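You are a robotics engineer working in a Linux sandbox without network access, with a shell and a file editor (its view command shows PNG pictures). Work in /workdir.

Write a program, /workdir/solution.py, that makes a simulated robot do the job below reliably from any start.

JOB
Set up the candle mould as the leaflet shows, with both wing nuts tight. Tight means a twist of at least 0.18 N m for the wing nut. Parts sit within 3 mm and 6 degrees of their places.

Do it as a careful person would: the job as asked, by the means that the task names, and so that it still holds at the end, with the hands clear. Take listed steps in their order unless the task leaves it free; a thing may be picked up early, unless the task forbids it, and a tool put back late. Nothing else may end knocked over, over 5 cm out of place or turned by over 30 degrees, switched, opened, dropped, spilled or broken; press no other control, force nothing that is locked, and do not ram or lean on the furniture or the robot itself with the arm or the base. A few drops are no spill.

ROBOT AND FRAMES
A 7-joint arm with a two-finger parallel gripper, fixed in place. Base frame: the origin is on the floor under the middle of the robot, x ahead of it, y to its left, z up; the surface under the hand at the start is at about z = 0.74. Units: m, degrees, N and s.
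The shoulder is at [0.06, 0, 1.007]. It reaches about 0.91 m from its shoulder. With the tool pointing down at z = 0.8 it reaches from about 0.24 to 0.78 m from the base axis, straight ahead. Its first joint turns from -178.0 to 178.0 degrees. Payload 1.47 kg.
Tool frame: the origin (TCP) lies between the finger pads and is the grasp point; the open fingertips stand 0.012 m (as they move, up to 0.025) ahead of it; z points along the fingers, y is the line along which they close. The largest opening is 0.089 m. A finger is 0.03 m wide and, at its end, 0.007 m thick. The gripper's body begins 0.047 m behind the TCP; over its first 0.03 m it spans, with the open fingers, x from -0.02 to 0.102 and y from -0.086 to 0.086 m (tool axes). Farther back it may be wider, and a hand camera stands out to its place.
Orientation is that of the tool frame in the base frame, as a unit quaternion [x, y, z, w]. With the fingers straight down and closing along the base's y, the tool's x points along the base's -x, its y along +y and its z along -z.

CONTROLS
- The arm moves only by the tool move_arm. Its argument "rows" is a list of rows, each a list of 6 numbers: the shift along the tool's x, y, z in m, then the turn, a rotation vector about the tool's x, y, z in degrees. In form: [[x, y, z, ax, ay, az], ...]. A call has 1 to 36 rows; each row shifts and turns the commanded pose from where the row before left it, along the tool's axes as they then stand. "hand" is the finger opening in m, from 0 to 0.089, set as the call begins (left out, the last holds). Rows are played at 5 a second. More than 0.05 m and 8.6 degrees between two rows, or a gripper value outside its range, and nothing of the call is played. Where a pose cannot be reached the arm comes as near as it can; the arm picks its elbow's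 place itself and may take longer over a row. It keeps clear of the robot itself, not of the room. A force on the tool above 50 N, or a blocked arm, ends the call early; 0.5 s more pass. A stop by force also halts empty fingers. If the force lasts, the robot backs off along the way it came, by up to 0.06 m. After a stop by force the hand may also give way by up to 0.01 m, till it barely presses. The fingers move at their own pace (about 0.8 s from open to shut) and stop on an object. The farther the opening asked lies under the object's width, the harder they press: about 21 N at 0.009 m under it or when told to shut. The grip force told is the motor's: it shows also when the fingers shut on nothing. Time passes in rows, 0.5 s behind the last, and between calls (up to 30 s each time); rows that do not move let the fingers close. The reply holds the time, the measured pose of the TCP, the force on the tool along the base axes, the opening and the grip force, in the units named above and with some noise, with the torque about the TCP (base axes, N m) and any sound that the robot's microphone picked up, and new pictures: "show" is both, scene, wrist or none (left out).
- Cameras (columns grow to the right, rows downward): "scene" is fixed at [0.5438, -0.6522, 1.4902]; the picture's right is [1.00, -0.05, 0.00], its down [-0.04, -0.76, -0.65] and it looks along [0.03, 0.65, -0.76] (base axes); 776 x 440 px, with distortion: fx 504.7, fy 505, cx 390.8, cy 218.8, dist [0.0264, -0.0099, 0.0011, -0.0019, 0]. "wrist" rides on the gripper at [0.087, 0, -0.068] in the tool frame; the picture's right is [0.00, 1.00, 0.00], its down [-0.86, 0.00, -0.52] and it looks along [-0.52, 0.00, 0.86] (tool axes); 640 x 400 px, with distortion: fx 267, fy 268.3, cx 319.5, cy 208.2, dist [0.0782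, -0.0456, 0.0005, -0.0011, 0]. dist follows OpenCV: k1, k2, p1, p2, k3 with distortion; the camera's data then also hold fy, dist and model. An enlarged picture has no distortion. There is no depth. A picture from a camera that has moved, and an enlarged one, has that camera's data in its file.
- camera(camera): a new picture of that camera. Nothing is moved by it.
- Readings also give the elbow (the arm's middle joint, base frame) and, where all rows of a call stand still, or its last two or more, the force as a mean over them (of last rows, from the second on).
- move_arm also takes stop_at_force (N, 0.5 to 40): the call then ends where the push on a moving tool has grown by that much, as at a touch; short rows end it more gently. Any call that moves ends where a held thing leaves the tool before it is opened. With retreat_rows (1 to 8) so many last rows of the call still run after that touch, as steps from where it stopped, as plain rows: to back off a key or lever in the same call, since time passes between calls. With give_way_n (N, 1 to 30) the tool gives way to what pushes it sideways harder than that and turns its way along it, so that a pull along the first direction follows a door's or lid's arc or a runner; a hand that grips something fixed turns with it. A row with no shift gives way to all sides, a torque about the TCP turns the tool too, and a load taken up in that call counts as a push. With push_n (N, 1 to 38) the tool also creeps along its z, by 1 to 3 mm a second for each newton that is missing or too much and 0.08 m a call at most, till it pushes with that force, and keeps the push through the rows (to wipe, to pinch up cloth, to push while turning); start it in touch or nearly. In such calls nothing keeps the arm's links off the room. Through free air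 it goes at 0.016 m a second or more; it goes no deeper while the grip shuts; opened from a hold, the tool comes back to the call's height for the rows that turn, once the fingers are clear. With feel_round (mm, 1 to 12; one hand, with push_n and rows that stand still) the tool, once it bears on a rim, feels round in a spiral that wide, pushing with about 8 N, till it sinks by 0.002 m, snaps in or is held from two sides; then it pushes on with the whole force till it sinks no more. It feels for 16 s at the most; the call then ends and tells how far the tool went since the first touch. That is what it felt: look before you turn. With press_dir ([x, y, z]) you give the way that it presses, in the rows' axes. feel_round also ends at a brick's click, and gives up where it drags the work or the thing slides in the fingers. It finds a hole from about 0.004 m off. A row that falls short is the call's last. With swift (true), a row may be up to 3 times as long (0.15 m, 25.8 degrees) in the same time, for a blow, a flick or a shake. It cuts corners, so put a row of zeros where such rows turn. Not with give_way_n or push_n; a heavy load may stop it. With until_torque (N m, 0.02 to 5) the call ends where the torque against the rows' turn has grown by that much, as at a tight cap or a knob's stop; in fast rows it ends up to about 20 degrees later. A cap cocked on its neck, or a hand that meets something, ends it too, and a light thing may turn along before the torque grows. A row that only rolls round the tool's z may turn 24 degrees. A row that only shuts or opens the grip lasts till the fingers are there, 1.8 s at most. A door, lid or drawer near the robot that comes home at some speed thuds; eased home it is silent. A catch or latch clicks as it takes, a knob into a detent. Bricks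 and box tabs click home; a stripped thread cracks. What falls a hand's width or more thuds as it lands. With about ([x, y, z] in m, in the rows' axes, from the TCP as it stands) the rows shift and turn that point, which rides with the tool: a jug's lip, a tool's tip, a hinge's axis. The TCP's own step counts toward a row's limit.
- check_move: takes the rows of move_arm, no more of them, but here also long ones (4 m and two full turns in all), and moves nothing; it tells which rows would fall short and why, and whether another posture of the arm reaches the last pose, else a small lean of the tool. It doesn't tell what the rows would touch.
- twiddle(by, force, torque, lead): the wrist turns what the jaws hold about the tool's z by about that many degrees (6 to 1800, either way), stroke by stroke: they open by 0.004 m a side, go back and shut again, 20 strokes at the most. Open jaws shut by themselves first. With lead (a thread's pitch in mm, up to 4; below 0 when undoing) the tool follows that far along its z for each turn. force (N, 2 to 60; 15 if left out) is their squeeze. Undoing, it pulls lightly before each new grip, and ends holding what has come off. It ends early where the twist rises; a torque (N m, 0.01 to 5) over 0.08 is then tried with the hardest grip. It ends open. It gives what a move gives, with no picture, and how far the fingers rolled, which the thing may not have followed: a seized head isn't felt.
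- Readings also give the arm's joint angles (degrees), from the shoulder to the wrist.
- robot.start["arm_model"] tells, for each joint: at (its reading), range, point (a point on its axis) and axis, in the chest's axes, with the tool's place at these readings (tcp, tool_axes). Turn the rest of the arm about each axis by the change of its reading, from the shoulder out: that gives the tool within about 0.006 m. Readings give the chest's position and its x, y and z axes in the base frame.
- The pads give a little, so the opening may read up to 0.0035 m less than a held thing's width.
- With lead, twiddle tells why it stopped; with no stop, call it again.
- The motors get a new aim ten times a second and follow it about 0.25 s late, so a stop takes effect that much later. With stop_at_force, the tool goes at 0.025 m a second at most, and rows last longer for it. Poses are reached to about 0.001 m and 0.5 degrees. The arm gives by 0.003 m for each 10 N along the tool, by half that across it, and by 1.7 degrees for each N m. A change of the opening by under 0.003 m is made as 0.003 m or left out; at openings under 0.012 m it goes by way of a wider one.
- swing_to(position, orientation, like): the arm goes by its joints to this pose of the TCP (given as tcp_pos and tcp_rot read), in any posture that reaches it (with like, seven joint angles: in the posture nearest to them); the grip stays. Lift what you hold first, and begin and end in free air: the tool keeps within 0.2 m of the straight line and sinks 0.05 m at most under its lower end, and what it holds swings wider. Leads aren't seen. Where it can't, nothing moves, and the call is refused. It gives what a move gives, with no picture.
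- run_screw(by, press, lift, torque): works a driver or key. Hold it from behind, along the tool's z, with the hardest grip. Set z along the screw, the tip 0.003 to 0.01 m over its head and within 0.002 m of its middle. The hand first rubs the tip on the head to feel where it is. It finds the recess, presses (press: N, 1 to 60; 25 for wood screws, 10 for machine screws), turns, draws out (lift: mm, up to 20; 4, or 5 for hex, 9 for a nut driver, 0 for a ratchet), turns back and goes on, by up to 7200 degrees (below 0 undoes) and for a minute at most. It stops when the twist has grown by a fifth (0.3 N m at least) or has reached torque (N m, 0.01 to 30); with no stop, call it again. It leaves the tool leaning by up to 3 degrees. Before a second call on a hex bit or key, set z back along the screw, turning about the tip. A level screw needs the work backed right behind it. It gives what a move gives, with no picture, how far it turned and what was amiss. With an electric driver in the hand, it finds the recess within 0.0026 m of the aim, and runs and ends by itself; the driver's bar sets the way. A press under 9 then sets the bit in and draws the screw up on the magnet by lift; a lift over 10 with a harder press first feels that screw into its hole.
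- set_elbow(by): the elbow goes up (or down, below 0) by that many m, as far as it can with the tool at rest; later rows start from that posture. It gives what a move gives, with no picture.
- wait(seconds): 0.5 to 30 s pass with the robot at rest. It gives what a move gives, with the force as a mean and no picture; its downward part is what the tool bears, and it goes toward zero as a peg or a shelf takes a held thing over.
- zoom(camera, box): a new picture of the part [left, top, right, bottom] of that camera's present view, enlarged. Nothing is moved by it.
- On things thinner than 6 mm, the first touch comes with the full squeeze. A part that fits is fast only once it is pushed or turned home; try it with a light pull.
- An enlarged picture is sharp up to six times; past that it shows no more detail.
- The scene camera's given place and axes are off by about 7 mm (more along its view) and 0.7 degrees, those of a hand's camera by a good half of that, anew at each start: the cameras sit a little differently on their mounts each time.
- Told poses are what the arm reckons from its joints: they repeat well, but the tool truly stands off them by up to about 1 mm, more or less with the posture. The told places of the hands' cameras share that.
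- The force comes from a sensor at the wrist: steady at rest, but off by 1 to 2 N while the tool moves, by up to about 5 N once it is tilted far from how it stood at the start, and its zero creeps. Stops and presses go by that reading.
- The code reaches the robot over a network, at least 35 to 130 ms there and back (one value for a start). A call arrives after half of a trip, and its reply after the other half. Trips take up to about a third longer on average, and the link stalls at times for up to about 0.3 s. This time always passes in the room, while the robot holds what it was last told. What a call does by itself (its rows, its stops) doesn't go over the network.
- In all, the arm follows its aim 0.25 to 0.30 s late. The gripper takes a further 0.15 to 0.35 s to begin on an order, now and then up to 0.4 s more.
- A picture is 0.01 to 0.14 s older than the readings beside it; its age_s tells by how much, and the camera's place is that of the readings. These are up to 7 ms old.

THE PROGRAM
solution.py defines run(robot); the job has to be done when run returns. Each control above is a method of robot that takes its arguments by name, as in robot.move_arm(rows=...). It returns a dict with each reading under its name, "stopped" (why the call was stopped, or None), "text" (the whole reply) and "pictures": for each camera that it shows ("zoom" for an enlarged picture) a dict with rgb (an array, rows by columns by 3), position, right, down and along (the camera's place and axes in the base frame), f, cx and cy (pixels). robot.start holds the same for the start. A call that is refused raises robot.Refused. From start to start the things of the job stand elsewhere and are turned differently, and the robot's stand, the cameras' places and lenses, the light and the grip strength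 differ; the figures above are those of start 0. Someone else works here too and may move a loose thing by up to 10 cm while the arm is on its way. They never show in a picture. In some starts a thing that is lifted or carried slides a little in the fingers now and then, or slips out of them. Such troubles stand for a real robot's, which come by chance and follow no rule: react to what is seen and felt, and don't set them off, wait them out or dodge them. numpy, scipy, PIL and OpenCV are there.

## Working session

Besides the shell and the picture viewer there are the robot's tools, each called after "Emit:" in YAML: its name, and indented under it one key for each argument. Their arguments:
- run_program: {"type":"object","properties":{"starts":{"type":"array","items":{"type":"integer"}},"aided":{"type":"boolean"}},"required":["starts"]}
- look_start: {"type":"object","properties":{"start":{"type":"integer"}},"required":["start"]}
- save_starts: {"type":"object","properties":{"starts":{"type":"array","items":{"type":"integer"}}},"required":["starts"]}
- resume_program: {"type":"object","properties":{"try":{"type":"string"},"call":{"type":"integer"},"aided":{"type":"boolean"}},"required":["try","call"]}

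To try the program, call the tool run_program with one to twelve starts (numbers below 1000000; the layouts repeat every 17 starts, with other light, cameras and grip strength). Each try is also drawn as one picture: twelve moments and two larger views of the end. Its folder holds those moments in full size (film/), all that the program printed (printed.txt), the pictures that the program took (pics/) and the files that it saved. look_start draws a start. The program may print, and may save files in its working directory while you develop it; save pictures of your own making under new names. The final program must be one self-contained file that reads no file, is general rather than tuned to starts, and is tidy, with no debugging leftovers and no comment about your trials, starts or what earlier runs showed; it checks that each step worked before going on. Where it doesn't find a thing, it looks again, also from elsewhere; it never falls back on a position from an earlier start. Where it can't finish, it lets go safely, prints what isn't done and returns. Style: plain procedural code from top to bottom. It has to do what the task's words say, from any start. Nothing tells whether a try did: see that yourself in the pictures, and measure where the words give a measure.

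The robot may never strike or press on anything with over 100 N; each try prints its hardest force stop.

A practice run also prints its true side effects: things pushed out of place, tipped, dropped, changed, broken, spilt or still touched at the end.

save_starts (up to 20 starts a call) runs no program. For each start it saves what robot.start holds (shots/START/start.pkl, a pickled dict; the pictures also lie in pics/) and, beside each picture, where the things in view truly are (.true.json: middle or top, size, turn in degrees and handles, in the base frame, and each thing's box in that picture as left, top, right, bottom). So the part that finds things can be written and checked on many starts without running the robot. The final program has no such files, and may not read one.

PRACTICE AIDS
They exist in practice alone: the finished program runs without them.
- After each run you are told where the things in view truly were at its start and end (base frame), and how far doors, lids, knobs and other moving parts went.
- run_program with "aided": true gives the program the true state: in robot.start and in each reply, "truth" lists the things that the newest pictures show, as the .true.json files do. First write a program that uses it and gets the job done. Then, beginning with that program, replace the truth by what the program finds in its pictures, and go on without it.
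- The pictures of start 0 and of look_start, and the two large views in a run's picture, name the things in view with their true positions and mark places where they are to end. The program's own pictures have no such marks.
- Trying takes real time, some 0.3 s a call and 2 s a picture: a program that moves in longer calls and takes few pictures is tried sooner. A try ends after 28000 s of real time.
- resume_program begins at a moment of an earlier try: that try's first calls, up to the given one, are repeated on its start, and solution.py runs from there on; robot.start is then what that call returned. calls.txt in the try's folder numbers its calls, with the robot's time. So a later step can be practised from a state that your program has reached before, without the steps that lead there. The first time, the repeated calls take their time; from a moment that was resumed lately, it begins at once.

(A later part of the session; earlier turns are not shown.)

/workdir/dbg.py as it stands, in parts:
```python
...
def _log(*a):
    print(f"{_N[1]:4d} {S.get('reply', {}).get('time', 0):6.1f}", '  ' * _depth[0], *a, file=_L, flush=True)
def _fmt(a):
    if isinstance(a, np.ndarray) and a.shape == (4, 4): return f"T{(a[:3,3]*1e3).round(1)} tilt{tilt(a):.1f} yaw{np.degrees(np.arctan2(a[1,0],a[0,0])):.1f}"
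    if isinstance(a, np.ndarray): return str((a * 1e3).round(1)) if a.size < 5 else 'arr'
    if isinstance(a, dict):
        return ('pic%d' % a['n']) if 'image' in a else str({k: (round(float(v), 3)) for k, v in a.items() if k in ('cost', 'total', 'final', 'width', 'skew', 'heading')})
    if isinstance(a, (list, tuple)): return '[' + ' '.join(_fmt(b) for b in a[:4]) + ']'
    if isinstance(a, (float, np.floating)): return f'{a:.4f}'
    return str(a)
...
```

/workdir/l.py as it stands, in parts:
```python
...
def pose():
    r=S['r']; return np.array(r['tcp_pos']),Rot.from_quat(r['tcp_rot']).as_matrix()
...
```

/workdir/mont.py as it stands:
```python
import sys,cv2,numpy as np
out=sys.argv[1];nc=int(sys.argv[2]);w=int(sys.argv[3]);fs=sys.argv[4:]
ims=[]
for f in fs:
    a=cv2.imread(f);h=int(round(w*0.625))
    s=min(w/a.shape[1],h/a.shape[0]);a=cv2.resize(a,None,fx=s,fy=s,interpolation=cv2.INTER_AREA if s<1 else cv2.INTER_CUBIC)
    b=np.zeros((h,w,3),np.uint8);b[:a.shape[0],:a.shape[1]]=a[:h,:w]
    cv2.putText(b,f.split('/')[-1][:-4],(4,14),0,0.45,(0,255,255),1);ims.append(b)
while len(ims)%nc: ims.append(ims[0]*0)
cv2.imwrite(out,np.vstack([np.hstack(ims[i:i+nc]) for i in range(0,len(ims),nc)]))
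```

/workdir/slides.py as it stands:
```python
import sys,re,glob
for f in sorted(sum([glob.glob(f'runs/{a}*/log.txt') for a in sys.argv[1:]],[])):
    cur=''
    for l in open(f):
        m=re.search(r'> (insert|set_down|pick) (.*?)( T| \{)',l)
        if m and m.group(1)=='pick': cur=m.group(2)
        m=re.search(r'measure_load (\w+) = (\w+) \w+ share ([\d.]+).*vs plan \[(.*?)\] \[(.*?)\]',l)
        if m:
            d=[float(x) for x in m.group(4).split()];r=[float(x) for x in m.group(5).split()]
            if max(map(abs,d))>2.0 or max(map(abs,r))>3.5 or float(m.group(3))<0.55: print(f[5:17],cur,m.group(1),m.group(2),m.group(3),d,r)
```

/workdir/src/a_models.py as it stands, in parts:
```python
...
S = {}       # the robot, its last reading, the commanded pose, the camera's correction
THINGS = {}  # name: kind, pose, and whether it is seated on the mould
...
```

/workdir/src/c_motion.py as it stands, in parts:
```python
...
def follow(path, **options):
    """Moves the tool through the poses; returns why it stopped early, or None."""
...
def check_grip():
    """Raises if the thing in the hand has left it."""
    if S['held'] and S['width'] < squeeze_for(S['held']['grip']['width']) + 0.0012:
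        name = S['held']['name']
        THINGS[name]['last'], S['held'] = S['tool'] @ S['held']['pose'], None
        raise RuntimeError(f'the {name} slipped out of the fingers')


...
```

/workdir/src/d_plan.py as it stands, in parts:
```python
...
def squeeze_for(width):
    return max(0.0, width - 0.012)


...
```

```bash
cd /workdir && cat > torture.py <<'E'


# ================= practice only: opens the hand on the way, to exercise the recovery
_gl = glide; _dropped = {}; _rng = [None]
def glide(path, **o):
    h = S['held']
    if _rng[0] is None: _rng[0] = np.random.default_rng(int(abs(S['lens']['f']) * 1e4) % 100000)
    if h and len(path) > 8 and not h.get('rolled'):
        h['rolled'] = True
        if _rng[0].random() < _P.get(h['name'].split()[-1], 0) and sum(_dropped.values()) < _MAX and not _dropped.get(h['name']):
            _dropped[h['name']] = 1
            k = int(_rng[0].integers(1, len(path) - 3))
            follow(list(path[:k])); follow(list(path[k:k + 4]), hand=min(0.088, S['width'] + 0.012))
            _log('TORTURE', h['name'], k, len(path), _fmt(S['tool']))
            follow([S['aim']] * 2, hand=squeeze_for(h['grip']['width'])); check_grip()
            path = path[k + 3:]
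    return _gl(path, **o)
def fasten(names):
    for n in names: THINGS[n]['tight'] = 2
E
cat > build.sh <<'E'
cat src/a_models.py src/b_vision.py src/c_motion.py src/d_plan.py src/e_seek.py src/f_task.py > solution.py
[ "$1" = dbg ] && cat dbg.py >> solution.py
[ "$1" = tort ] && cat dbg.py torture.py >> solution.py && echo "_P=dict($2);_MAX=$3" >> solution.py
python -c "import ast;ast.parse(open('solution.py').read())"; wc -l solution.py
E
cat > lg.sh <<'E'
grep -E "^ *[0-9]+ +[0-9.]+ " runs/$1/log.txt | grep "${2:-> pick\|PRINT\|!!\|> seek\|inspect\|hints\|TORT\|> put_aside\|> set_down\|unwind}" | sed "s/'skew': 0.0, //; s/'width': //; s/the commanded pose.*//; s/ d\[.*->/ ->/" | cut -c1-${3:-170}
E
sh build.sh tort "seal=.25,pin=.3,tube=.3,bridge=.4,nut=.3" 4; cp -r src src_025
```

```text
1617 solution.py
```

Emit:
run_program:
  starts: [130,131,132,133,134,135,136,137]
  aided: true

```text
start 130: the program ran to its end; ended at 409 s after 231 calls; force stops 0; side effects: none; picture: runs/026_start130/film.png
truly, at the start (base frame, m): round seal middle [0.608, -0.394, 0.752], turned -19.0 degrees; round mould tube middle [0.738, 0.256, 0.78], turned -22.0 degrees; wick pin middle [0.55, 0.287, 0.797], turned 123.0 degrees; square seal middle [0.707, -0.144, 0.752], turned 41.0 degrees; square mould tube middle [0.68, 0.349, 0.78], turned -16.0 degrees; wick pin middle [0.577, 0.246, 0.797], turned 123.0 degrees; six-sided seal middle [0.402, -0.264, 0.752], turned -93.0 degrees; six-sided mould tube middle [0.851, 0.288, 0.78], turned 123.0 degrees; wick pin middle [0.605, 0.204, 0.797], turned 123.0 degrees; wick bridge middle [0.727, 0.041, 0.747], turned -80.0 degrees; wing nut middle [0.488, -0.114, 0.748], turned -26.0 degrees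; wing nut middle [0.596, -0.203, 0.748], turned -84.0 degrees; mould base middle [0.605, 0.0, 0.81], turned -90.0 degrees; pin block middle [0.577, 0.246, 0.748], turned -57.0 degrees
truly, at the end (base frame, m): round seal middle [0.605, 0.068, 0.767], turned 86.0 degrees; round mould tube middle [0.632, 0.17, 0.767], turned 115.0 degrees; wick pin middle [0.605, -0.068, 0.821], turned 30.0 degrees; square seal middle [0.605, 0.001, 0.767], turned 90.0 degrees; square mould tube middle [0.606, 0.0, 0.811], turned -90.0 degrees; wick pin middle [0.606, 0.0, 0.821], turned 150.0 degrees; six-sided seal middle [0.605, -0.068, 0.767], turned 30.0 degrees; six-sided mould tube middle [0.605, -0.068, 0.811], turned -30.0 degrees; wick pin middle [0.605, 0.068, 0.821], turned -146.0 degrees; wick bridge middle [0.727, 0.041, 0.747], turned -80.0 degrees; wing nut middle [0.488, -0.114, 0.748], turned -26.0 degrees; wing nut middle [0.596, -0.203, 0.748], turned -84.0 degrees; mould base middle [0.605, 0.0, 0.81], turned -90.0 degrees; pin block middle [0.577, 0.247, 0.748], turned -57.0 degrees; leaflet middle [0.89, -0.009, 0.873], turned -94.0 degrees
trying again: the round tube slipped out of the fingers
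trying again: the six-sided pin does not sit right
giving up: the round tube lies where the hand cannot take it
not in place: round tube, bridge, first nut, second nut - not tight: first nut, second nut
calls 231 pics 69 cpu 45 time 409.4 ['round tube', 'bridge', 'first nut', 'second nut'] [0, 0]

start 131: the program ran to its end; ended at 482 s after 267 calls; force stops 0; side effects: none; picture: runs/026_start131/film.png
truly, at the start (base frame, m): round seal middle [0.584, -0.136, 0.752], turned -123.0 degrees; round mould tube middle [0.789, 0.08, 0.78], turned 107.0 degrees; wick pin middle [0.638, 0.525, 0.797], turned 85.0 degrees; square seal middle [0.661, -0.01, 0.752], turned -12.0 degrees; square mould tube middle [0.534, 0.427, 0.78], turned 0.0 degrees; wick pin middle [0.634, 0.476, 0.797], turned 85.0 degrees; six-sided seal middle [0.735, -0.127, 0.752], turned -58.0 degrees; six-sided mould tube middle [0.461, 0.218, 0.78], turned -121.0 degrees; wick pin middle [0.63, 0.426, 0.797], turned 85.0 degrees; wick bridge middle [0.696, 0.233, 0.747], turned -80.0 degrees; wing nut middle [0.417, 0.146, 0.748], turned -154.0 degrees; wing nut middle [0.426, -0.002, 0.748], turned -42.0 degrees
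truly, at the end (base frame, m): round seal middle [0.605, 0.269, 0.767], turned -38.0 degrees; round mould tube middle [0.606, 0.269, 0.811], turned -164.0 degrees; wick pin middle [0.606, 0.132, 0.821], turned -14.0 degrees; square seal middle [0.605, 0.201, 0.767], turned 0.0 degrees; square mould tube middle [0.606, 0.201, 0.811], turned 90.0 degrees; wick pin middle [0.605, 0.2, 0.821], turned 45.0 degrees; six-sided seal middle [0.605, 0.132, 0.767], turned 150.0 degrees; six-sided mould tube middle [0.606, 0.132, 0.811], turned -30.0 degrees; wick pin middle [0.606, 0.269, 0.821], turned 90.0 degrees; wick bridge middle [0.674, 0.229, 0.75], turned -81.0 degrees; wing nut middle [0.417, 0.146, 0.748], turned -154.0 degrees; wing nut middle [0.426, -0.002, 0.748], turned -42.0 degrees; mould base middle [0.605, 0.2, 0.81], turned -90.0 degrees
trying again: the six-sided tube slipped out of the fingers
trying again: the six-sided pin does not sit right
trying again: the bridge slipped out of the fingers
giving up: the bridge lies where the hand cannot take it
not in place: bridge, first nut, second nut - not tight: first nut, second nut
calls 267 pics 78 cpu 45 time 482.1 ['bridge', 'first nut', 'second nut'] [0, 0]

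start 132: the program ran to its end; ended at 418 s after 234 calls; force stops 0; side effects: none; picture: runs/026_start132/film.png
truly, at the start (base frame, m): round seal middle [0.624, -0.34, 0.752], turned -105.0 degrees; round mould tube middle [0.764, 0.312, 0.78], turned -8.0 degrees; wick pin middle [0.561, 0.423, 0.797], turned 82.0 degrees; square seal middle [0.509, 0.135, 0.752], turned -47.0 degrees; square mould tube middle [0.819, 0.418, 0.78], turned 26.0 degrees; wick pin middle [0.554, 0.373, 0.797], turned 82.0 degrees; six-sided seal middle [0.481, 0.056, 0.752], turned -7.0 degrees; six-sided mould tube middle [0.744, 0.133, 0.78], turned 8.0 degrees; wick pin middle [0.547, 0.324, 0.797], turned 82.0 degrees; wick bridge middle [0.753, -0.109, 0.747], turned 58.0 degrees; wing nut middle [0.476, -0.091, 0.748], turned 137.0 degrees; wing nut middle [0.599, -0.166, 0.748], turned 40.0 degrees; mould base middle [0.605, 0.1, 0.81], turned -90.0 degrees; pin block middle [0.554, 0.373, 0.748], turned -98.0 degrees
truly, at the end (base frame, m): round seal middle [0.606, 0.168, 0.767], turned -26.0 degrees; round mould tube middle [0.606, 0.168, 0.811], turned 45.0 degrees; wick pin middle [0.606, 0.032, 0.821], turned 105.0 degrees; square seal middle [0.605, 0.101, 0.768], turned 90.0 degrees; square mould tube middle [0.605, 0.101, 0.811], turned 0.0 degrees; wick pin middle [0.605, 0.101, 0.821], turned 45.0 degrees; six-sided seal middle [0.605, 0.032, 0.768], turned 90.0 degrees; six-sided mould tube middle [0.674, -0.007, 0.772], turned -60.0 degrees; wick pin middle [0.606, 0.168, 0.821], turned 110.0 degrees; wick bridge middle [0.753, -0.109, 0.747], turned 58.0 degrees; wing nut middle [0.476, -0.091, 0.748], turned 137.0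 degrees; wing nut middle [0.599, -0.166, 0.748], turned 40.0 degrees; mould base middle [0.605, 0.1, 0.81], turned -90.0 degrees
trying again: the six-sided tube slipped out of the fingers
trying again: the six-sided pin does not sit right
giving up: the six-sided tube lies where the hand cannot take it
not in place: six-sided tube, bridge, first nut, second nut - not tight: first nut, second nut
calls 234 pics 68 cpu 49 time 417.7 ['six-sided tube', 'bridge', 'first nut', 'second nut'] [0, 0]

start 133: the program ran to its end; ended at 588 s after 335 calls; force stops 0; side effects: none; picture: runs/026_start133/film.png
truly, at the start (base frame, m): round seal middle [0.58, -0.3, 0.752], turned -164.0 degrees; round mould tube middle [0.655, 0.342, 0.78], turned 164.0 degrees; wick pin middle [0.497, 0.195, 0.797], turned 61.0 degrees; square seal middle [0.489, 0.01, 0.752], turned -18.0 degrees; square mould tube middle [0.572, 0.183, 0.78], turned -168.0 degrees; wick pin middle [0.473, 0.152, 0.797], turned 61.0 degrees; six-sided seal middle [0.661, -0.261, 0.752], turned 36.0 degrees; six-sided mould tube middle [0.662, 0.189, 0.78], turned -120.0 degrees; wick pin middle [0.449, 0.108, 0.797], turned 61.0 degrees; wick bridge middle [0.716, -0.048, 0.747], turned -98.0 degrees; wing nut middle [0.367, -0.275, 0.748], turned -18.0 degrees; wing nut middle [0.491, -0.46, 0.748], turned -151.0 degrees; mould base middle [0.605, -0.05, 0.81], turned -90.0 degrees
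truly, at the end (base frame, m): round seal middle [0.605, 0.018, 0.767], turned -12.0 degrees; round mould tube middle [0.605, 0.018, 0.811], turned -175.0 degrees; wick pin middle [0.605, -0.118, 0.821], turned -42.0 degrees; square seal middle [0.605, -0.049, 0.767], turned 0.0 degrees; square mould tube middle [0.605, -0.05, 0.811], turned 90.0 degrees; wick pin middle [0.605, -0.05, 0.821], turned 30.0 degrees; six-sided seal middle [0.605, -0.118, 0.767], turned -150.0 degrees; six-sided mould tube middle [0.605, -0.118, 0.811], turned 150.0 degrees; wick pin middle [0.606, 0.018, 0.821], turned -16.0 degrees; wick bridge middle [0.7, -0.042, 0.75], turned -106.0 degrees; wing nut middle [0.367, -0.275, 0.748], turned -18.0 degrees; wing nut middle [0.491, -0.46, 0.748], turned -151.0 degrees; mould base middle [0.605, -0.05, 0.81], turned -90.0 degrees; pin block middle [0.473, 0.151, 0.748], turned -119.0 degrees
trying again: the square seal slipped out of the fingers
trying again: the round seal slipped out of the fingers
trying again: the square tube slipped out of the fingers
trying again: the six-sided pin does not sit right
trying again: the bridge slipped out of the fingers
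giving up: the bridge lies where the hand cannot take it
not in place: bridge, first nut, second nut - not tight: first nut, second nut
calls 335 pics 93 cpu 59 time 588.0 ['bridge', 'first nut', 'second nut'] [0, 0]

start 134: the program ran to its end; ended at 741 s after 377 calls; force stops 0; side effects: none; picture: runs/026_start134/film.png
truly, at the start (base frame, m): round seal middle [0.642, -0.325, 0.752], turned -39.0 degrees; round mould tube middle [0.501, 0.32, 0.78], turned 92.0 degrees; wick pin middle [0.582, 0.335, 0.797], turned 112.0 degrees; square seal middle [0.461, 0.001, 0.752], turned 13.0 degrees; square mould tube middle [0.437, 0.208, 0.78], turned 29.0 degrees; wick pin middle [0.601, 0.288, 0.797], turned 112.0 degrees; six-sided seal middle [0.504, -0.144, 0.752], turned -169.0 degrees; six-sided mould tube middle [0.723, 0.187, 0.78], turned 94.0 degrees; wick pin middle [0.62, 0.242, 0.797], turned 112.0 degrees; wick bridge middle [0.728, -0.01, 0.747], turned -89.0 degrees; wing nut middle [0.799, -0.071, 0.748], turned -49.0 degrees; wing nut middle [0.605, -0.246, 0.748], turned 45.0 degrees; mould base middle [0.605, 0.05, 0.81], turned -90.0 degrees; pin block middle [0.601, 0.288, 0.748], turned -68.0 degrees
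truly, at the end (base frame, m): round seal middle [0.605, 0.118, 0.768], turned 53.0 degrees; round mould tube middle [0.606, 0.119, 0.811], turned 167.0 degrees; wick pin middle [0.606, -0.018, 0.821], turned -180.0 degrees; square seal middle [0.605, 0.05, 0.767], turned 0.0 degrees; square mould tube middle [0.605, 0.05, 0.811], turned 90.0 degrees; wick pin middle [0.605, 0.05, 0.821], turned 30.0 degrees; six-sided seal middle [0.605, -0.018, 0.767], turned -90.0 degrees; six-sided mould tube middle [0.605, -0.018, 0.811], turned -30.0 degrees; wick pin middle [0.606, 0.119, 0.821], turned 150.0 degrees; wick bridge middle [0.605, 0.05, 0.858], turned 90.0 degrees; wing nut middle [0.605, -0.069, 0.881], turned -180.0 degrees; wing nut middle [0.544, 0.212, 0.748], turned 108.0 degrees; mould base middle [0.605, 0.05, 0.81], turned -90.0 degrees; pin block middle [0.601, 0.288, 0.748], turned -68.0 degrees
trying again: the round tube slipped out of the fingers
trying again: the six-sided pin does not sit right
trying again: the six-sided pin does not sit right
trying again: the bridge slipped out of the fingers
trying again: the first nut slipped out of the fingers
trying again: the first nut slipped out of the fingers
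giving up: the first nut lies where the hand cannot take it
not in place: first nut - not tight: first nut, second nut
calls 377 pics 107 cpu 150 time 740.8 ['first nut'] [0, 0]

start 135: the program ran to its end; ended at 537 s after 260 calls; force stops 0; side effects: none; picture: runs/026_start135/film.png
truly, at the start (base frame, m): round seal middle [0.764, -0.012, 0.752], turned 136.0 degrees; round mould tube middle [0.782, 0.379, 0.78], turned 99.0 degrees; wick pin middle [0.612, 0.35, 0.797], turned 73.0 degrees; square seal middle [0.636, -0.338, 0.752], turned -86.0 degrees; square mould tube middle [0.572, 0.476, 0.78], turned 104.0 degrees; wick pin middle [0.598, 0.302, 0.797], turned 73.0 degrees; six-sided seal middle [0.661, -0.148, 0.752], turned -79.0 degrees; six-sided mould tube middle [0.759, 0.2, 0.78], turned -38.0 degrees; wick pin middle [0.583, 0.254, 0.797], turned 73.0 degrees; wick bridge middle [0.48, 0.103, 0.747], turned 100.0 degrees; wing nut middle [0.549, -0.121, 0.748], turned -151.0 degrees; wing nut middle [0.712, -0.225, 0.748], turned -110.0 degrees; pin block middle [0.598, 0.302, 0.748], turned -107.0 degrees; mould base middle [0.605, 0.05, 0.81], turned -90.0 degrees
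truly, at the end (base frame, m): round seal middle [0.605, 0.118, 0.767], turned -166.0 degrees; round mould tube middle [0.782, 0.379, 0.78], turned 99.0 degrees; wick pin middle [0.62, -0.056, 0.772], turned 36.0 degrees; square seal middle [0.605, 0.05, 0.767], turned -90.0 degrees; square mould tube middle [0.572, 0.476, 0.78], turned 104.0 degrees; wick pin middle [0.605, 0.05, 0.821], turned 30.0 degrees; six-sided seal middle [0.605, -0.017, 0.768], turned -90.0 degrees; six-sided mould tube middle [0.759, 0.2, 0.78], turned -38.0 degrees; wick pin middle [0.606, 0.118, 0.821], turned 106.0 degrees; wick bridge middle [0.48, 0.103, 0.747], turned 100.0 degrees; wing nut middle [0.549, -0.121, 0.748], turned -151.0 degrees; wing nut middle [0.712, -0.225, 0.748], turned -110.0 degrees; mould base middle [0.605, 0.05, 0.81], turned -90.0 degrees; pin block middle [0.598, 0.302, 0.748], turned -107.0 degrees
trying again: the six-sided pin is not where it was put
giving up: the six-sided pin lies where the hand cannot take it
not in place: six-sided pin, round tube, square tube, six-sided tube, bridge, first nut, second nut - not tight: first nut, second nut
calls 260 pics 91 cpu 77 time 536.8 ['round tube', 'square tube', 'six-sided pin', 'six-sided tube', 'bridge', 'first nut', 'second nut'] [0, 0]

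start 136: the program ran to its end; ended at 578 s after 334 calls; force stops 0; side effects: none; picture: runs/026_start136/film.png
truly, at the start (base frame, m): round seal middle [0.644, -0.338, 0.752], turned -49.0 degrees; round mould tube middle [0.863, 0.264, 0.78], turned -135.0 degrees; wick pin middle [0.536, 0.219, 0.797], turned 85.0 degrees; square seal middle [0.481, -0.086, 0.752], turned -27.0 degrees; square mould tube middle [0.599, 0.434, 0.78], turned 152.0 degrees; wick pin middle [0.531, 0.17, 0.797], turned 85.0 degrees; six-sided seal middle [0.705, -0.207, 0.752], turned 88.0 degrees; six-sided mould tube middle [0.673, 0.188, 0.78], turned 22.0 degrees; wick pin middle [0.527, 0.12, 0.797], turned 85.0 degrees; wick bridge middle [0.812, 0.023, 0.747], turned -100.0 degrees; wing nut middle [0.551, -0.304, 0.748], turned 125.0 degrees; wing nut middle [0.514, -0.195, 0.748], turned 124.0 degrees; pin block middle [0.531, 0.17, 0.748], turned -95.0 degrees; mould base middle [0.655, 0.0, 0.81], turned -90.0 degrees
truly, at the end (base frame, m): round seal middle [0.655, 0.068, 0.767], turned 32.0 degrees; round mould tube middle [0.656, 0.069, 0.811], turned -38.0 degrees; wick pin middle [0.655, -0.068, 0.821], turned -34.0 degrees; square seal middle [0.655, 0.001, 0.767], turned 0.0 degrees; square mould tube middle [0.656, 0.001, 0.811], turned -90.0 degrees; wick pin middle [0.656, 0.0, 0.821], turned 29.0 degrees; six-sided seal middle [0.655, -0.068, 0.767], turned 90.0 degrees; six-sided mould tube middle [0.656, -0.068, 0.811], turned -150.0 degrees; wick pin middle [0.656, 0.069, 0.821], turned 156.0 degrees; wick bridge middle [0.823, 0.107, 0.75], turned -103.0 degrees; wing nut middle [0.551, -0.304, 0.748], turned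 125.0 degrees; wing nut middle [0.514, -0.195, 0.748], turned 124.0 degrees; mould base middle [0.655, 0.0, 0.81], turned -90.0 degrees; pin block middle [0.532, 0.169, 0.748], turned -96.0 degrees
trying again: the square tube slipped out of the fingers
trying again: the round pin does not sit right
trying again: the six-sided pin does not sit right
trying again: the arm was stopped on its way: out of reach, approached as far as the arm can
trying again: the round tube slipped out of the fingers
trying again: the round pin does not sit right
trying again: the bridge slipped out of the fingers
giving up: the bridge lies where the hand cannot take it
not in place: bridge, first nut, second nut - not tight: first nut, second nut
calls 334 pics 94 cpu 52 time 577.8 ['bridge', 'first nut', 'second nut'] [0, 0]

start 137: the program ran to its end; ended at 523 s after 280 calls; force stops 0; side effects: none; picture: runs/026_start137/film.png
truly, at the start (base frame, m): round seal middle [0.603, -0.346, 0.752], turned 78.0 degrees; round mould tube middle [0.768, 0.309, 0.78], turned 49.0 degrees; wick pin middle [0.465, 0.279, 0.797], turned 101.0 degrees; square seal middle [0.705, -0.014, 0.752], turned -145.0 degrees; square mould tube middle [0.655, 0.231, 0.78], turned -143.0 degrees; wick pin middle [0.474, 0.229, 0.797], turned 101.0 degrees; six-sided seal middle [0.68, -0.21, 0.752], turned 33.0 degrees; six-sided mould tube middle [0.429, 0.028, 0.78], turned -117.0 degrees; wick pin middle [0.484, 0.18, 0.797], turned 101.0 degrees; wick bridge middle [0.784, -0.009, 0.747], turned 96.0 degrees; wing nut middle [0.475, -0.126, 0.748], turned -33.0 degrees; wing nut middle [0.63, -0.483, 0.748], turned 148.0 degrees; pin block middle [0.474, 0.229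, 0.748], turned -79.0 degrees; mould base middle [0.605, 0.0, 0.81], turned -90.0 degrees
truly, at the end (base frame, m): round seal middle [0.605, 0.068, 0.767], turned 166.0 degrees; round mould tube middle [0.605, 0.068, 0.811], turned 91.0 degrees; wick pin middle [0.606, -0.068, 0.821], turned 2.0 degrees; square seal middle [0.605, 0.0, 0.767], turned -180.0 degrees; square mould tube middle [0.605, -0.001, 0.811], turned 0.0 degrees; wick pin middle [0.605, 0.0, 0.821], turned 29.0 degrees; six-sided seal middle [0.605, -0.068, 0.767], turned -150.0 degrees; six-sided mould tube middle [0.606, -0.068, 0.811], turned 151.0 degrees; wick pin middle [0.605, 0.068, 0.821], turned 130.0 degrees; wick bridge middle [0.799, -0.011, 0.75], turned 98.0 degrees; wing nut middle [0.475, -0.126, 0.748], turned -33.0 degrees; wing nut middle [0.63, -0.483, 0.748], turned 148.0 degrees; mould base middle [0.605, 0.0, 0.81], turned -90.0 degrees; pin block middle [0.474, 0.229, 0.748], turned -79.0 degrees
trying again: the square tube slipped out of the fingers
trying again: the bridge slipped out of the fingers
giving up: the bridge lies where the hand cannot take it
not in place: bridge, first nut, second nut - not tight: first nut, second nut
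calls 280 pics 78 cpu 65 time 522.7 ['bridge', 'first nut', 'second nut'] [0, 0]
```

```bash
cd /workdir; for s in 130 132; do echo == $s; sh lg.sh 026_start$s "TORT\|PRINT\|!!\|inspect\|hints\|look_over.*pin" 200 | tail -12; done; echo == 135; grep -E "^ *[0-9]+ +[0-9.]+ " runs/026_start135/log.txt | grep -n "pin\|TORT\|PRINT\|!!" | tail -60 | cut -c1-200
```

```text
== 130
 155  274.2    TORTURE round tube 4 16 T[674.3 146.4 949.8] tilt170.5 yaw38.1
 156  275.8  PRINT trying again: the round tube slipped out of the fingers
 162  289.5      < hints [pic47 pic48 pic49] round tube arr = [[631.7 169.5 767.5] [675.7 124.  744.8] [676.8 171.  740.3] [662.8 201.  740.3]] 
 166  301.5      < inspect round tube [631.7 169.5 767.5] = True pic51 share 0.78 -> T[667.  188.9 763.4] tilt85.0 yaw118.9 TRUE [632. 170. 767.] [680. 349. 780.] [851. 288. 780.]
 168  307.9  < look_over round pin = True [0.0002 0.0008 0.2891]
 170  309.6  < look_over square pin = True [0.0001 0.0004 0.0909]
 172  311.3  < look_over six-sided pin = True [0.0002 0.0016 0.1839]
 172  311.3  PRINT trying again: the six-sided pin does not sit right
 187  330.8  < look_over six-sided pin = True [0.0002 0.0010 0.2190]
 230  405.6  PRINT giving up: the round tube lies where the hand cannot take it
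 231  409.4  PRINT not in place: round tube, bridge, first nut, second nut - not tight: first nut, second nut
 231  409.4  PRINT calls 231 pics 69 cpu 45 time 409.4 ['round tube', 'bridge', 'first nut', 'second nut'] [0, 0]
== 132
 152  271.0    TORTURE six-sided tube 5 20 T[698.2  35.2 862.2] tilt175.9 yaw51.8
 153  272.4  PRINT trying again: the six-sided tube slipped out of the fingers
 159  286.8      < hints [pic46 pic47 pic48] six-sided tube arr = [[674.2  -6.8 772.5] [667.3  -3.1 742.4] [666.5  28.3 740.8] [716.5  -5.7 740.8]] 
 165  305.7      < inspect six-sided tube [674.2  -6.8 772.5] = True pic50 share 0.82 -> T[708.   13.8 764.5] tilt79.0 yaw-59.9 TRUE [764. 312. 780.] [819. 418. 780.] [674.  -7. 772.]
 167  314.1  < look_over round pin = True [0.0003 0.0008 0.1812]
 169  315.8  < look_over square pin = True [0.0003 0.0005 0.2181]
 171  317.6  < look_over six-sided pin = True [0.0001 0.0014 0.6147]
 171  317.6  PRINT trying again: the six-sided pin does not sit right
 186  337.5  < look_over six-sided pin = True [0.0001 -0.0001 0.5776]
 231  411.8  PRINT giving up: the six-sided tube lies where the hand cannot take it
 234  417.7  PRINT not in place: six-sided tube, bridge, first nut, second nut - not tight: first nut, second nut
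 234  417.7  PRINT calls 234 pics 68 cpu 49 time 417.7 ['six-sided tube', 'bridge', 'first nut', 'second nut'] [0, 0]
== 135
112: 108  207.8  > pick six-sided pin {'width': 0.005, 'skew': 0.0, 'cost': 0.0, 'final': 1.0, 'total': 0.018}
115: 112  214.5    refresh six-sided pin pic38 share 0.91 d[0.1 0.  0. ] r[-0.   0.2 -0. ] T[611.4 349.3 743.8] tilt0.1 yaw73.5
116: 112  214.5    refresh six-sided pin pic38 share 0.91 d[0.  0.  0.1] r[-0.  0. -0.] T[611.4 349.3 743.9] tilt0.1 yaw73.5
120: 116  221.7  > insert six-sided pin T[ 0.  0. 13.] tilt0.0 yaw-60.0
130: 126  240.5  refresh six-sided pin pic41 share 0.17 d[-0.3 -0.1  0.3] r[-0.2  0.4 -0. ] T[604.4 -17.9 768.6] tilt0.8 yaw-30.1
131: 126  240.5  < look_over six-sided pin = False [0.0000 0.0000 0.0000]
134: 128  243.7  refresh six-sided pin pic42 share 0.31 d[ 1.5 -3.5  0.5] r[-2.7 -1.7 -0.1] T[605.9 -20.9 768.8] tilt3.1 yaw-30.1
135: 128  243.7  < look_over six-sided pin = False [0.0000 -0.0000 0.0000]
136: 128  243.7  PRINT trying again: the six-sided pin is not where it was put
137: 128  243.7  > recover six-sided pin
138: 128  243.7    > seek six-sided pin
142: 134  258.2      < hints [pic43 pic44 pic45] six-sided pin arr = [[508.2   9.6 740.1] [648.1  56.7 753. ] [637.2 -94.3 739.8] [511.2 -28.3 739.8]] 
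147: 141  280.5      < inspect six-sided pin [508.2   9.6 740.1] = False pic48 share 0.06 d[-4.   3.2 -1.7] r[0.8 2.5 0.8] T[502.3 -23.3 736.7] tilt14.7 yaw-164.1 TRUE [620. -56. 772.] [598. 302. 797.
149: 143  283.9      !! None ['out of reach, approached as far as the arm can: row 1']
155: 152  304.4      < inspect six-sided pin [648.1  56.7 753. ] = False pic51 share 0.19 d[  1.5   3.1 -12.5] r[-2.1  1.5 -5.1] T[649.5 127.  765.3] tilt118.0 yaw1.4 TRUE [620. -56. 772.] [598. 302. 
159: 158  318.1      !! None ['out of reach, approached as far as the arm can: row 1']
161: 160  326.8      < inspect six-sided pin [637.2 -94.3 739.8] = False pic54 share 0.20 d[-3.4  5.9  6.2] r[-2.8 -9.3  0.6] T[ 661.9 -105.9  742.8] tilt89.7 yaw-105.6 TRUE [620. -56. 772.] [598. 302
163: 161  326.8      !! None ['out of reach, approached as far as the arm can: row 1']
166: 165  338.5      < inspect six-sided pin [511.2 -28.3 739.8] = False pic56 share 0.13 d[ 2.6  7.  -2.6] r[ 3.4 -1.9 -0.4] T[502.3 -30.7 730.4] tilt13.6 yaw104.7 TRUE [620. -56. 772.] [598. 302. 79
169: 168  344.7      !! None ['out of reach, approached as far as the arm can: row 1']
177: 180  360.9      !! None ['out of reach, approached as far as the arm can: row 1']
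179: 182  364.8      < hints [pic57 pic58 pic59 pic60] six-sided pin arr = [[614.8 261.9 746.4] [629.4 309.6 746.4] [638.  -96.  739.8] [790.  176.  739.8]] 
184: 189  384.4      < inspect six-sided pin [614.8 261.9 746.4] = False pic66 share 0.20 d[-2.5 -0.6 -5.2] r[-1.8  2.2  0.9] T[596.5 225.1 729.6] tilt74.5 yaw159.5 TRUE [620. -56. 772.] [598. 302. 79
189: 197  406.5      < inspect six-sided pin [629.4 309.6 746.4] = False pic69 share 0.21 d[-5.5 -0.6 -1. ] r[-4.4  0.4 -2.9] T[615.6 234.9 750.3] tilt100.4 yaw168.3 TRUE [620. -56. 772.] [598. 302. 7
193: 203  428.8      < inspect six-sided pin [638.  -96.  739.8] = False pic72 share 0.17 d[-2.2  3.4 -2.6] r[-0.5 -1.6 -1.4] T[ 665.  -100.9  756. ] tilt105.6 yaw-97.4 TRUE [620. -56. 772.] [598. 302
197: 209  440.3      < inspect six-sided pin [790.  176.  739.8] = False pic74 share 0.11 d[-2.2 -1.  -1.4] r[-0.9 -3.  -4.2] T[815.4 148.2 742.6] tilt91.1 yaw-114.5 TRUE [620. -56. 772.] [598. 302. 7
199: 211  443.3      !! None ['out of reach, approached as far as the arm can: row 1']
203: 217  456.8      < hints [pic75 pic76 pic77] six-sided pin arr = [[626.6 -67.5 759.7] [648.8 -45.9 745.4] [637.2 -92.3 739.8] [509.2 -28.3 739.8]] 
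208: 225  479.6      < inspect six-sided pin [626.6 -67.5 759.7] = True pic80 share 0.83 d[ 0. -0.  0.] r[-0.   0.1  0.1] T[602.5 -11.4 794. ] tilt114.3 yaw23.0 -> T[602.5 -11.4 794. ] tilt114.3 yaw23
209: 225  479.6  > pick square pin {'width': 0.005, 'skew': 0.0, 'cost': 0.0, 'final': 1.0, 'total': 0.0}
212: 229  488.5    refresh square pin pic82 share 0.92 d[-0.1 -0.3  0.1] r[-0.1  0.2 -0. ] T[597.2 301.  743.8] tilt0.2 yaw73.5
213: 229  488.5    refresh square pin pic82 share 0.92 d[0.  0.  0.1] r[-0.  0. -0.] T[597.2 301.  743.9] tilt0.2 yaw73.5
217: 233  495.8  > insert square pin T[ 0.  0. 13.] tilt0.0 yaw30.0
226: 242  508.9  refresh square pin pic85 share 0.87 d[ 0.1 -0.1  0.5] r[-0.1  0.1  0. ] T[605.1  49.7 769.2] tilt0.4 yaw30.0
227: 242  508.9  refresh square pin pic85 share 0.87 d[ 0.1 -0.   0.3] r[-0.   0.1  0.1] T[605.3  49.7 769.5] tilt0.4 yaw30.1
228: 242  508.9  < look_over square pin = True [0.0003 0.0011 0.2222]
229: 242  508.9  > pick round pin {'width': 0.005, 'skew': 0.0, 'cost': 0.0, 'final': 1.0, 'total': 0.025}
232: 245  512.1    refresh round pin pic87 share 0.93 d[ 0.2 -0.   0. ] r[-0.   0.2 -0. ] T[583.  253.4 743.7] tilt0.1 yaw73.4
233: 245  512.1    refresh round pin pic87 share 0.93 d[0.  0.  0.1] r[-0.  0. -0.] T[583.1 253.4 743.8] tilt0.1 yaw73.4
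237: 249  519.4  > insert round pin T[ 0.  0. 13.] tilt0.0 yaw45.0
246: 258  532.2  refresh round pin pic90 share 0.87 d[ 0.1 -0.2  0.1] r[-0.3  0.2 -0.3] T[605.3 118.  768.8] tilt0.4 yaw105.3
247: 258  532.2  refresh round pin pic90 share 0.87 d[0.  0.1 0.2] r[-0.1  0.  -0.3] T[605.4 118.  769. ] tilt0.5 yaw105.0
248: 258  532.2  < look_over round pin = True [0.0002 0.0007 0.3946]
249: 258  532.2  PRINT giving up: the six-sided pin lies where the hand cannot take it
251: 260  536.8  PRINT not in place: six-sided pin, round tube, square tube, six-sided tube, bridge, first nut, second nut - not tight: first nut, second nut
252: 260  536.8  PRINT calls 260 pics 91 cpu 77 time 536.8 ['round tube', 'square tube', 'six-sided pin', 'six-sided tube', 'bridge', 'first nut', 'second nut'] [0, 0]
```

```bash
cd /workdir && grep -E "^ *[0-9]+ +[0-9.]+ " runs/026_start135/log.txt | sed -n '112,131p' | cut -c1-220; python mont.py m.png 3 520 runs/026_start135/v/03[9].jpg runs/026_start135/v/04[0-2].jpg runs/026_start135/v/080.jpg runs/026_start130/v/051.jpg runs/026_start132/v/050.jpg runs/026_start134/v/106.jpg runs/026_start131/v/077.jpg
```

```text
 108  207.8  > pick six-sided pin {'width': 0.005, 'skew': 0.0, 'cost': 0.0, 'final': 1.0, 'total': 0.018}
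 110  214.5    < travel T[611.2 349.5 893.4] tilt180.0 yaw43.6 = None z891.9 err[ 0.4 -0.3 -1.2] F[-0.3, -0.4, 0.1] w0.0208 g0.1 J[26, 41, 8, 70, -6, 68, -8]
 111  214.5    refresh block pic37 share 0.92 d[-0.  -0.3 -0. ] r[ 0.  -0.  -0.1] T[597.  301.3 739.7] tilt0.0 yaw73.5
 112  214.5    refresh six-sided pin pic38 share 0.91 d[0.1 0.  0. ] r[-0.   0.2 -0. ] T[611.4 349.3 743.8] tilt0.1 yaw73.5
 112  214.5    refresh six-sided pin pic38 share 0.91 d[0.  0.  0.1] r[-0.  0. -0.] T[611.4 349.3 743.9] tilt0.1 yaw73.5
 114  218.0    < sink 0.0300 6 0.0050 = False z842.4 err[ 0.9 -0.4 -0.9] F[-0.5, -0.2, 0.3] w0.0208 g0.2 J[26, 43, 8, 74, -6, 62, -7]
 115  219.7    < set_hand 0.0000 = None z842.3 err[ 0.9 -0.4 -1. ] F[-0.5, 0.0, 0.3] w0.005 g25.9 J[26, 43, 8, 74, -6, 62, -7]
 116  221.7  < pick = True 
 116  221.7  > insert six-sided pin T[ 0.  0. 13.] tilt0.0 yaw-60.0
 117  226.1    < travel T[605.9 -17.8 910.6] tilt179.7 yaw-60.2 = None z910.0 err[-0.5 -0.4 -0.5] F[-0.5, -0.3, -0.3] w0.005 g25.8 J[12, 18, -15, 103, 5, 59, 55]
 118  226.1    < measure_load pic39 = True pic39 share 0.73 d[-0.   0.  -0.5] r[-0.5 -0.2  0.1] T[611.3 -30.2 811.4] tilt14.6 yaw-28.5 held [13.1 -0.2 98.6] vs plan [13.1 -0.2 -1. ] [ 0.6 14.5 -1.1]
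 118  226.1    refresh six-sided seal pic39 share 0.64 d[-0.3 -0.7 -0.1] r[-0. -0.  0.] T[604.8 -18.5 755.1] tilt0.4 yaw29.9
 120  228.4    < measure_load pic40 = True pic40 share 0.70 d[-0.2  0.3 -0.3] r[0.2 0.1 0.1] T[604.8 -16.6 791. ] tilt0.8 yaw-30.3 held [ 11.7  -0.3 104.3] vs plan [11.7 -0.3  4.7] [ 0.6 13.9 -1.2]
 120  228.4    refresh six-sided seal pic40 share 0.64 d[ 0. -0. -0.] r[-0. -0.  0.] T[604.8 -18.5 755.1] tilt0.4 yaw29.9
 122  233.8    < sink 0.0170 4 0.0015 = True z878.9 err[ 0.5 -1.7  0. ] F[-0.6, -0.3, 1.4] w0.005 g26.0 J[3, 28, -13, 92, 17, 69, 44]
 123  236.7    < sink 0.0201 20 0.0020 = False z871.4 err[ 4.9 -9.9 12.6] F[2.1, -7.9, 17.2] w0.005 g26.5 J[2, 29, -13, 92, 17, 67, 44]
 124  239.0    < set_hand 0.0208 = None z872.2 err[  4.9 -10.5  13.4] F[-0.3, 0.1, -0.2] w0.0208 g0.0 J[2, 29, -13, 92, 17, 68, 44]
 126  240.5  refresh six-sided seal pic41 share 0.64 d[-0.2  0.7  0.1] r[-0. -0.  0.] T[604.6 -17.8 755.2] tilt0.4 yaw29.9
 126  240.5  refresh six-sided pin pic41 share 0.17 d[-0.3 -0.1  0.3] r[-0.2  0.4 -0. ] T[604.4 -17.9 768.6] tilt0.8 yaw-30.1
 126  240.5  < look_over six-sided pin = False [0.0000 0.0000 0.0000]
```

View /workdir/m.png

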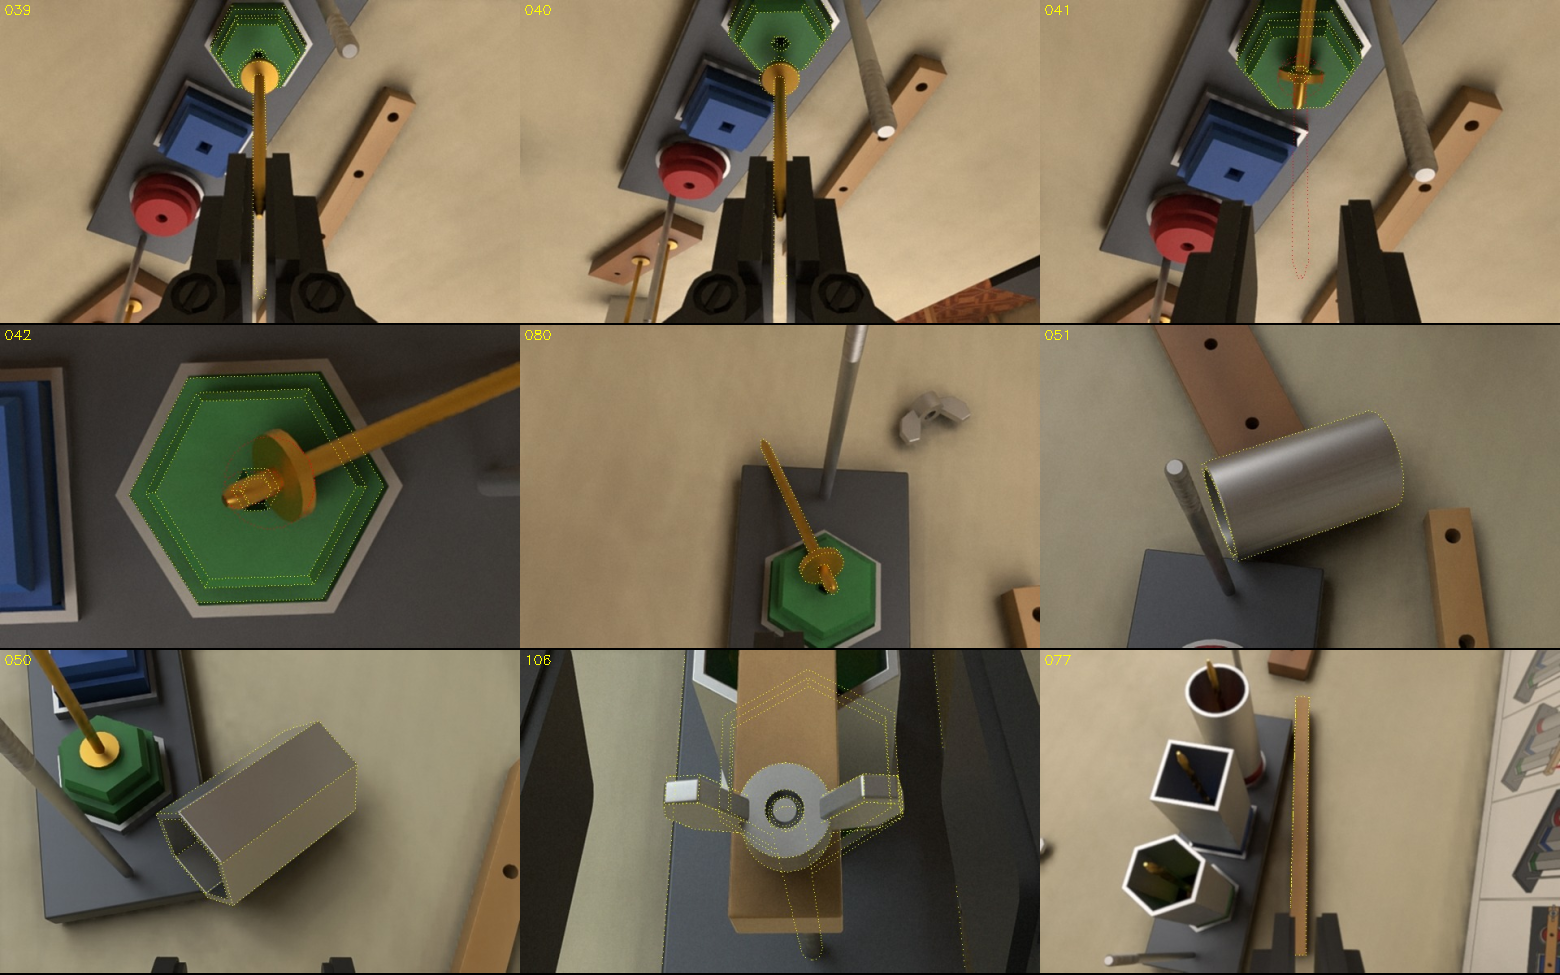

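```bash
cd /workdir && python mont.py m.png 2 800 runs/026_start135/v/039.jpg runs/026_start135/v/040.jpg runs/026_start135/v/083.jpg runs/026_start135/v/084.jpg; python slides.py 026 2>&1 | cut -c4-| awk 'NR<=60' | grep -i "pin\|bridge\|nut" | head -40
```

```text
_start133 six-sided pin pic45 True 0.83 [5.5, -0.2, 4.9] [0.6, 8.3, -0.4]
_start133 six-sided pin pic46 True 0.80 [6.3, -0.3, 4.9] [0.6, 10.6, -0.7]
_start133 six-sided pin pic47 True 0.76 [4.0, 0.3, 4.7] [0.0, 9.4, -0.6]
_start133 six-sided pin pic48 True 0.82 [-0.8, 0.8, 5.8] [-0.2, 5.8, -0.7]
_start133 six-sided pin pic49 True 0.82 [-11.2, 0.9, 9.8] [-0.2, -3.4, -0.9]
_start133 six-sided pin pic50 True 0.79 [-11.6, 1.1, 9.6] [-0.3, -4.2, -1.2]
_start134 six-sided pin pic58 True 0.75 [6.8, -0.7, 4.6] [0.7, 7.8, 0.1]
_start134 six-sided pin pic59 True 0.76 [5.8, -0.4, 5.9] [0.6, 6.5, 0.4]
_start134 six-sided pin pic60 True 0.76 [0.3, 0.9, 6.7] [-0.4, 3.1, 0.8]
_start134 six-sided pin pic61 True 0.72 [-4.1, 0.9, 6.9] [-0.6, 0.6, 1.0]
_start134 six-sided pin pic62 True 0.83 [-14.8, 0.7, 11.5] [-0.3, -9.5, 1.4]
_start134 six-sided pin pic66 True 0.79 [0.5, 0.4, 2.3] [-0.6, 1.4, 0.3]
_start135 six-sided pin pic39 True 0.73 [13.1, -0.2, -1.0] [0.6, 14.5, -1.1]
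_start135 six-sided pin pic40 True 0.70 [11.7, -0.3, 4.7] [0.6, 13.9, -1.2]
```

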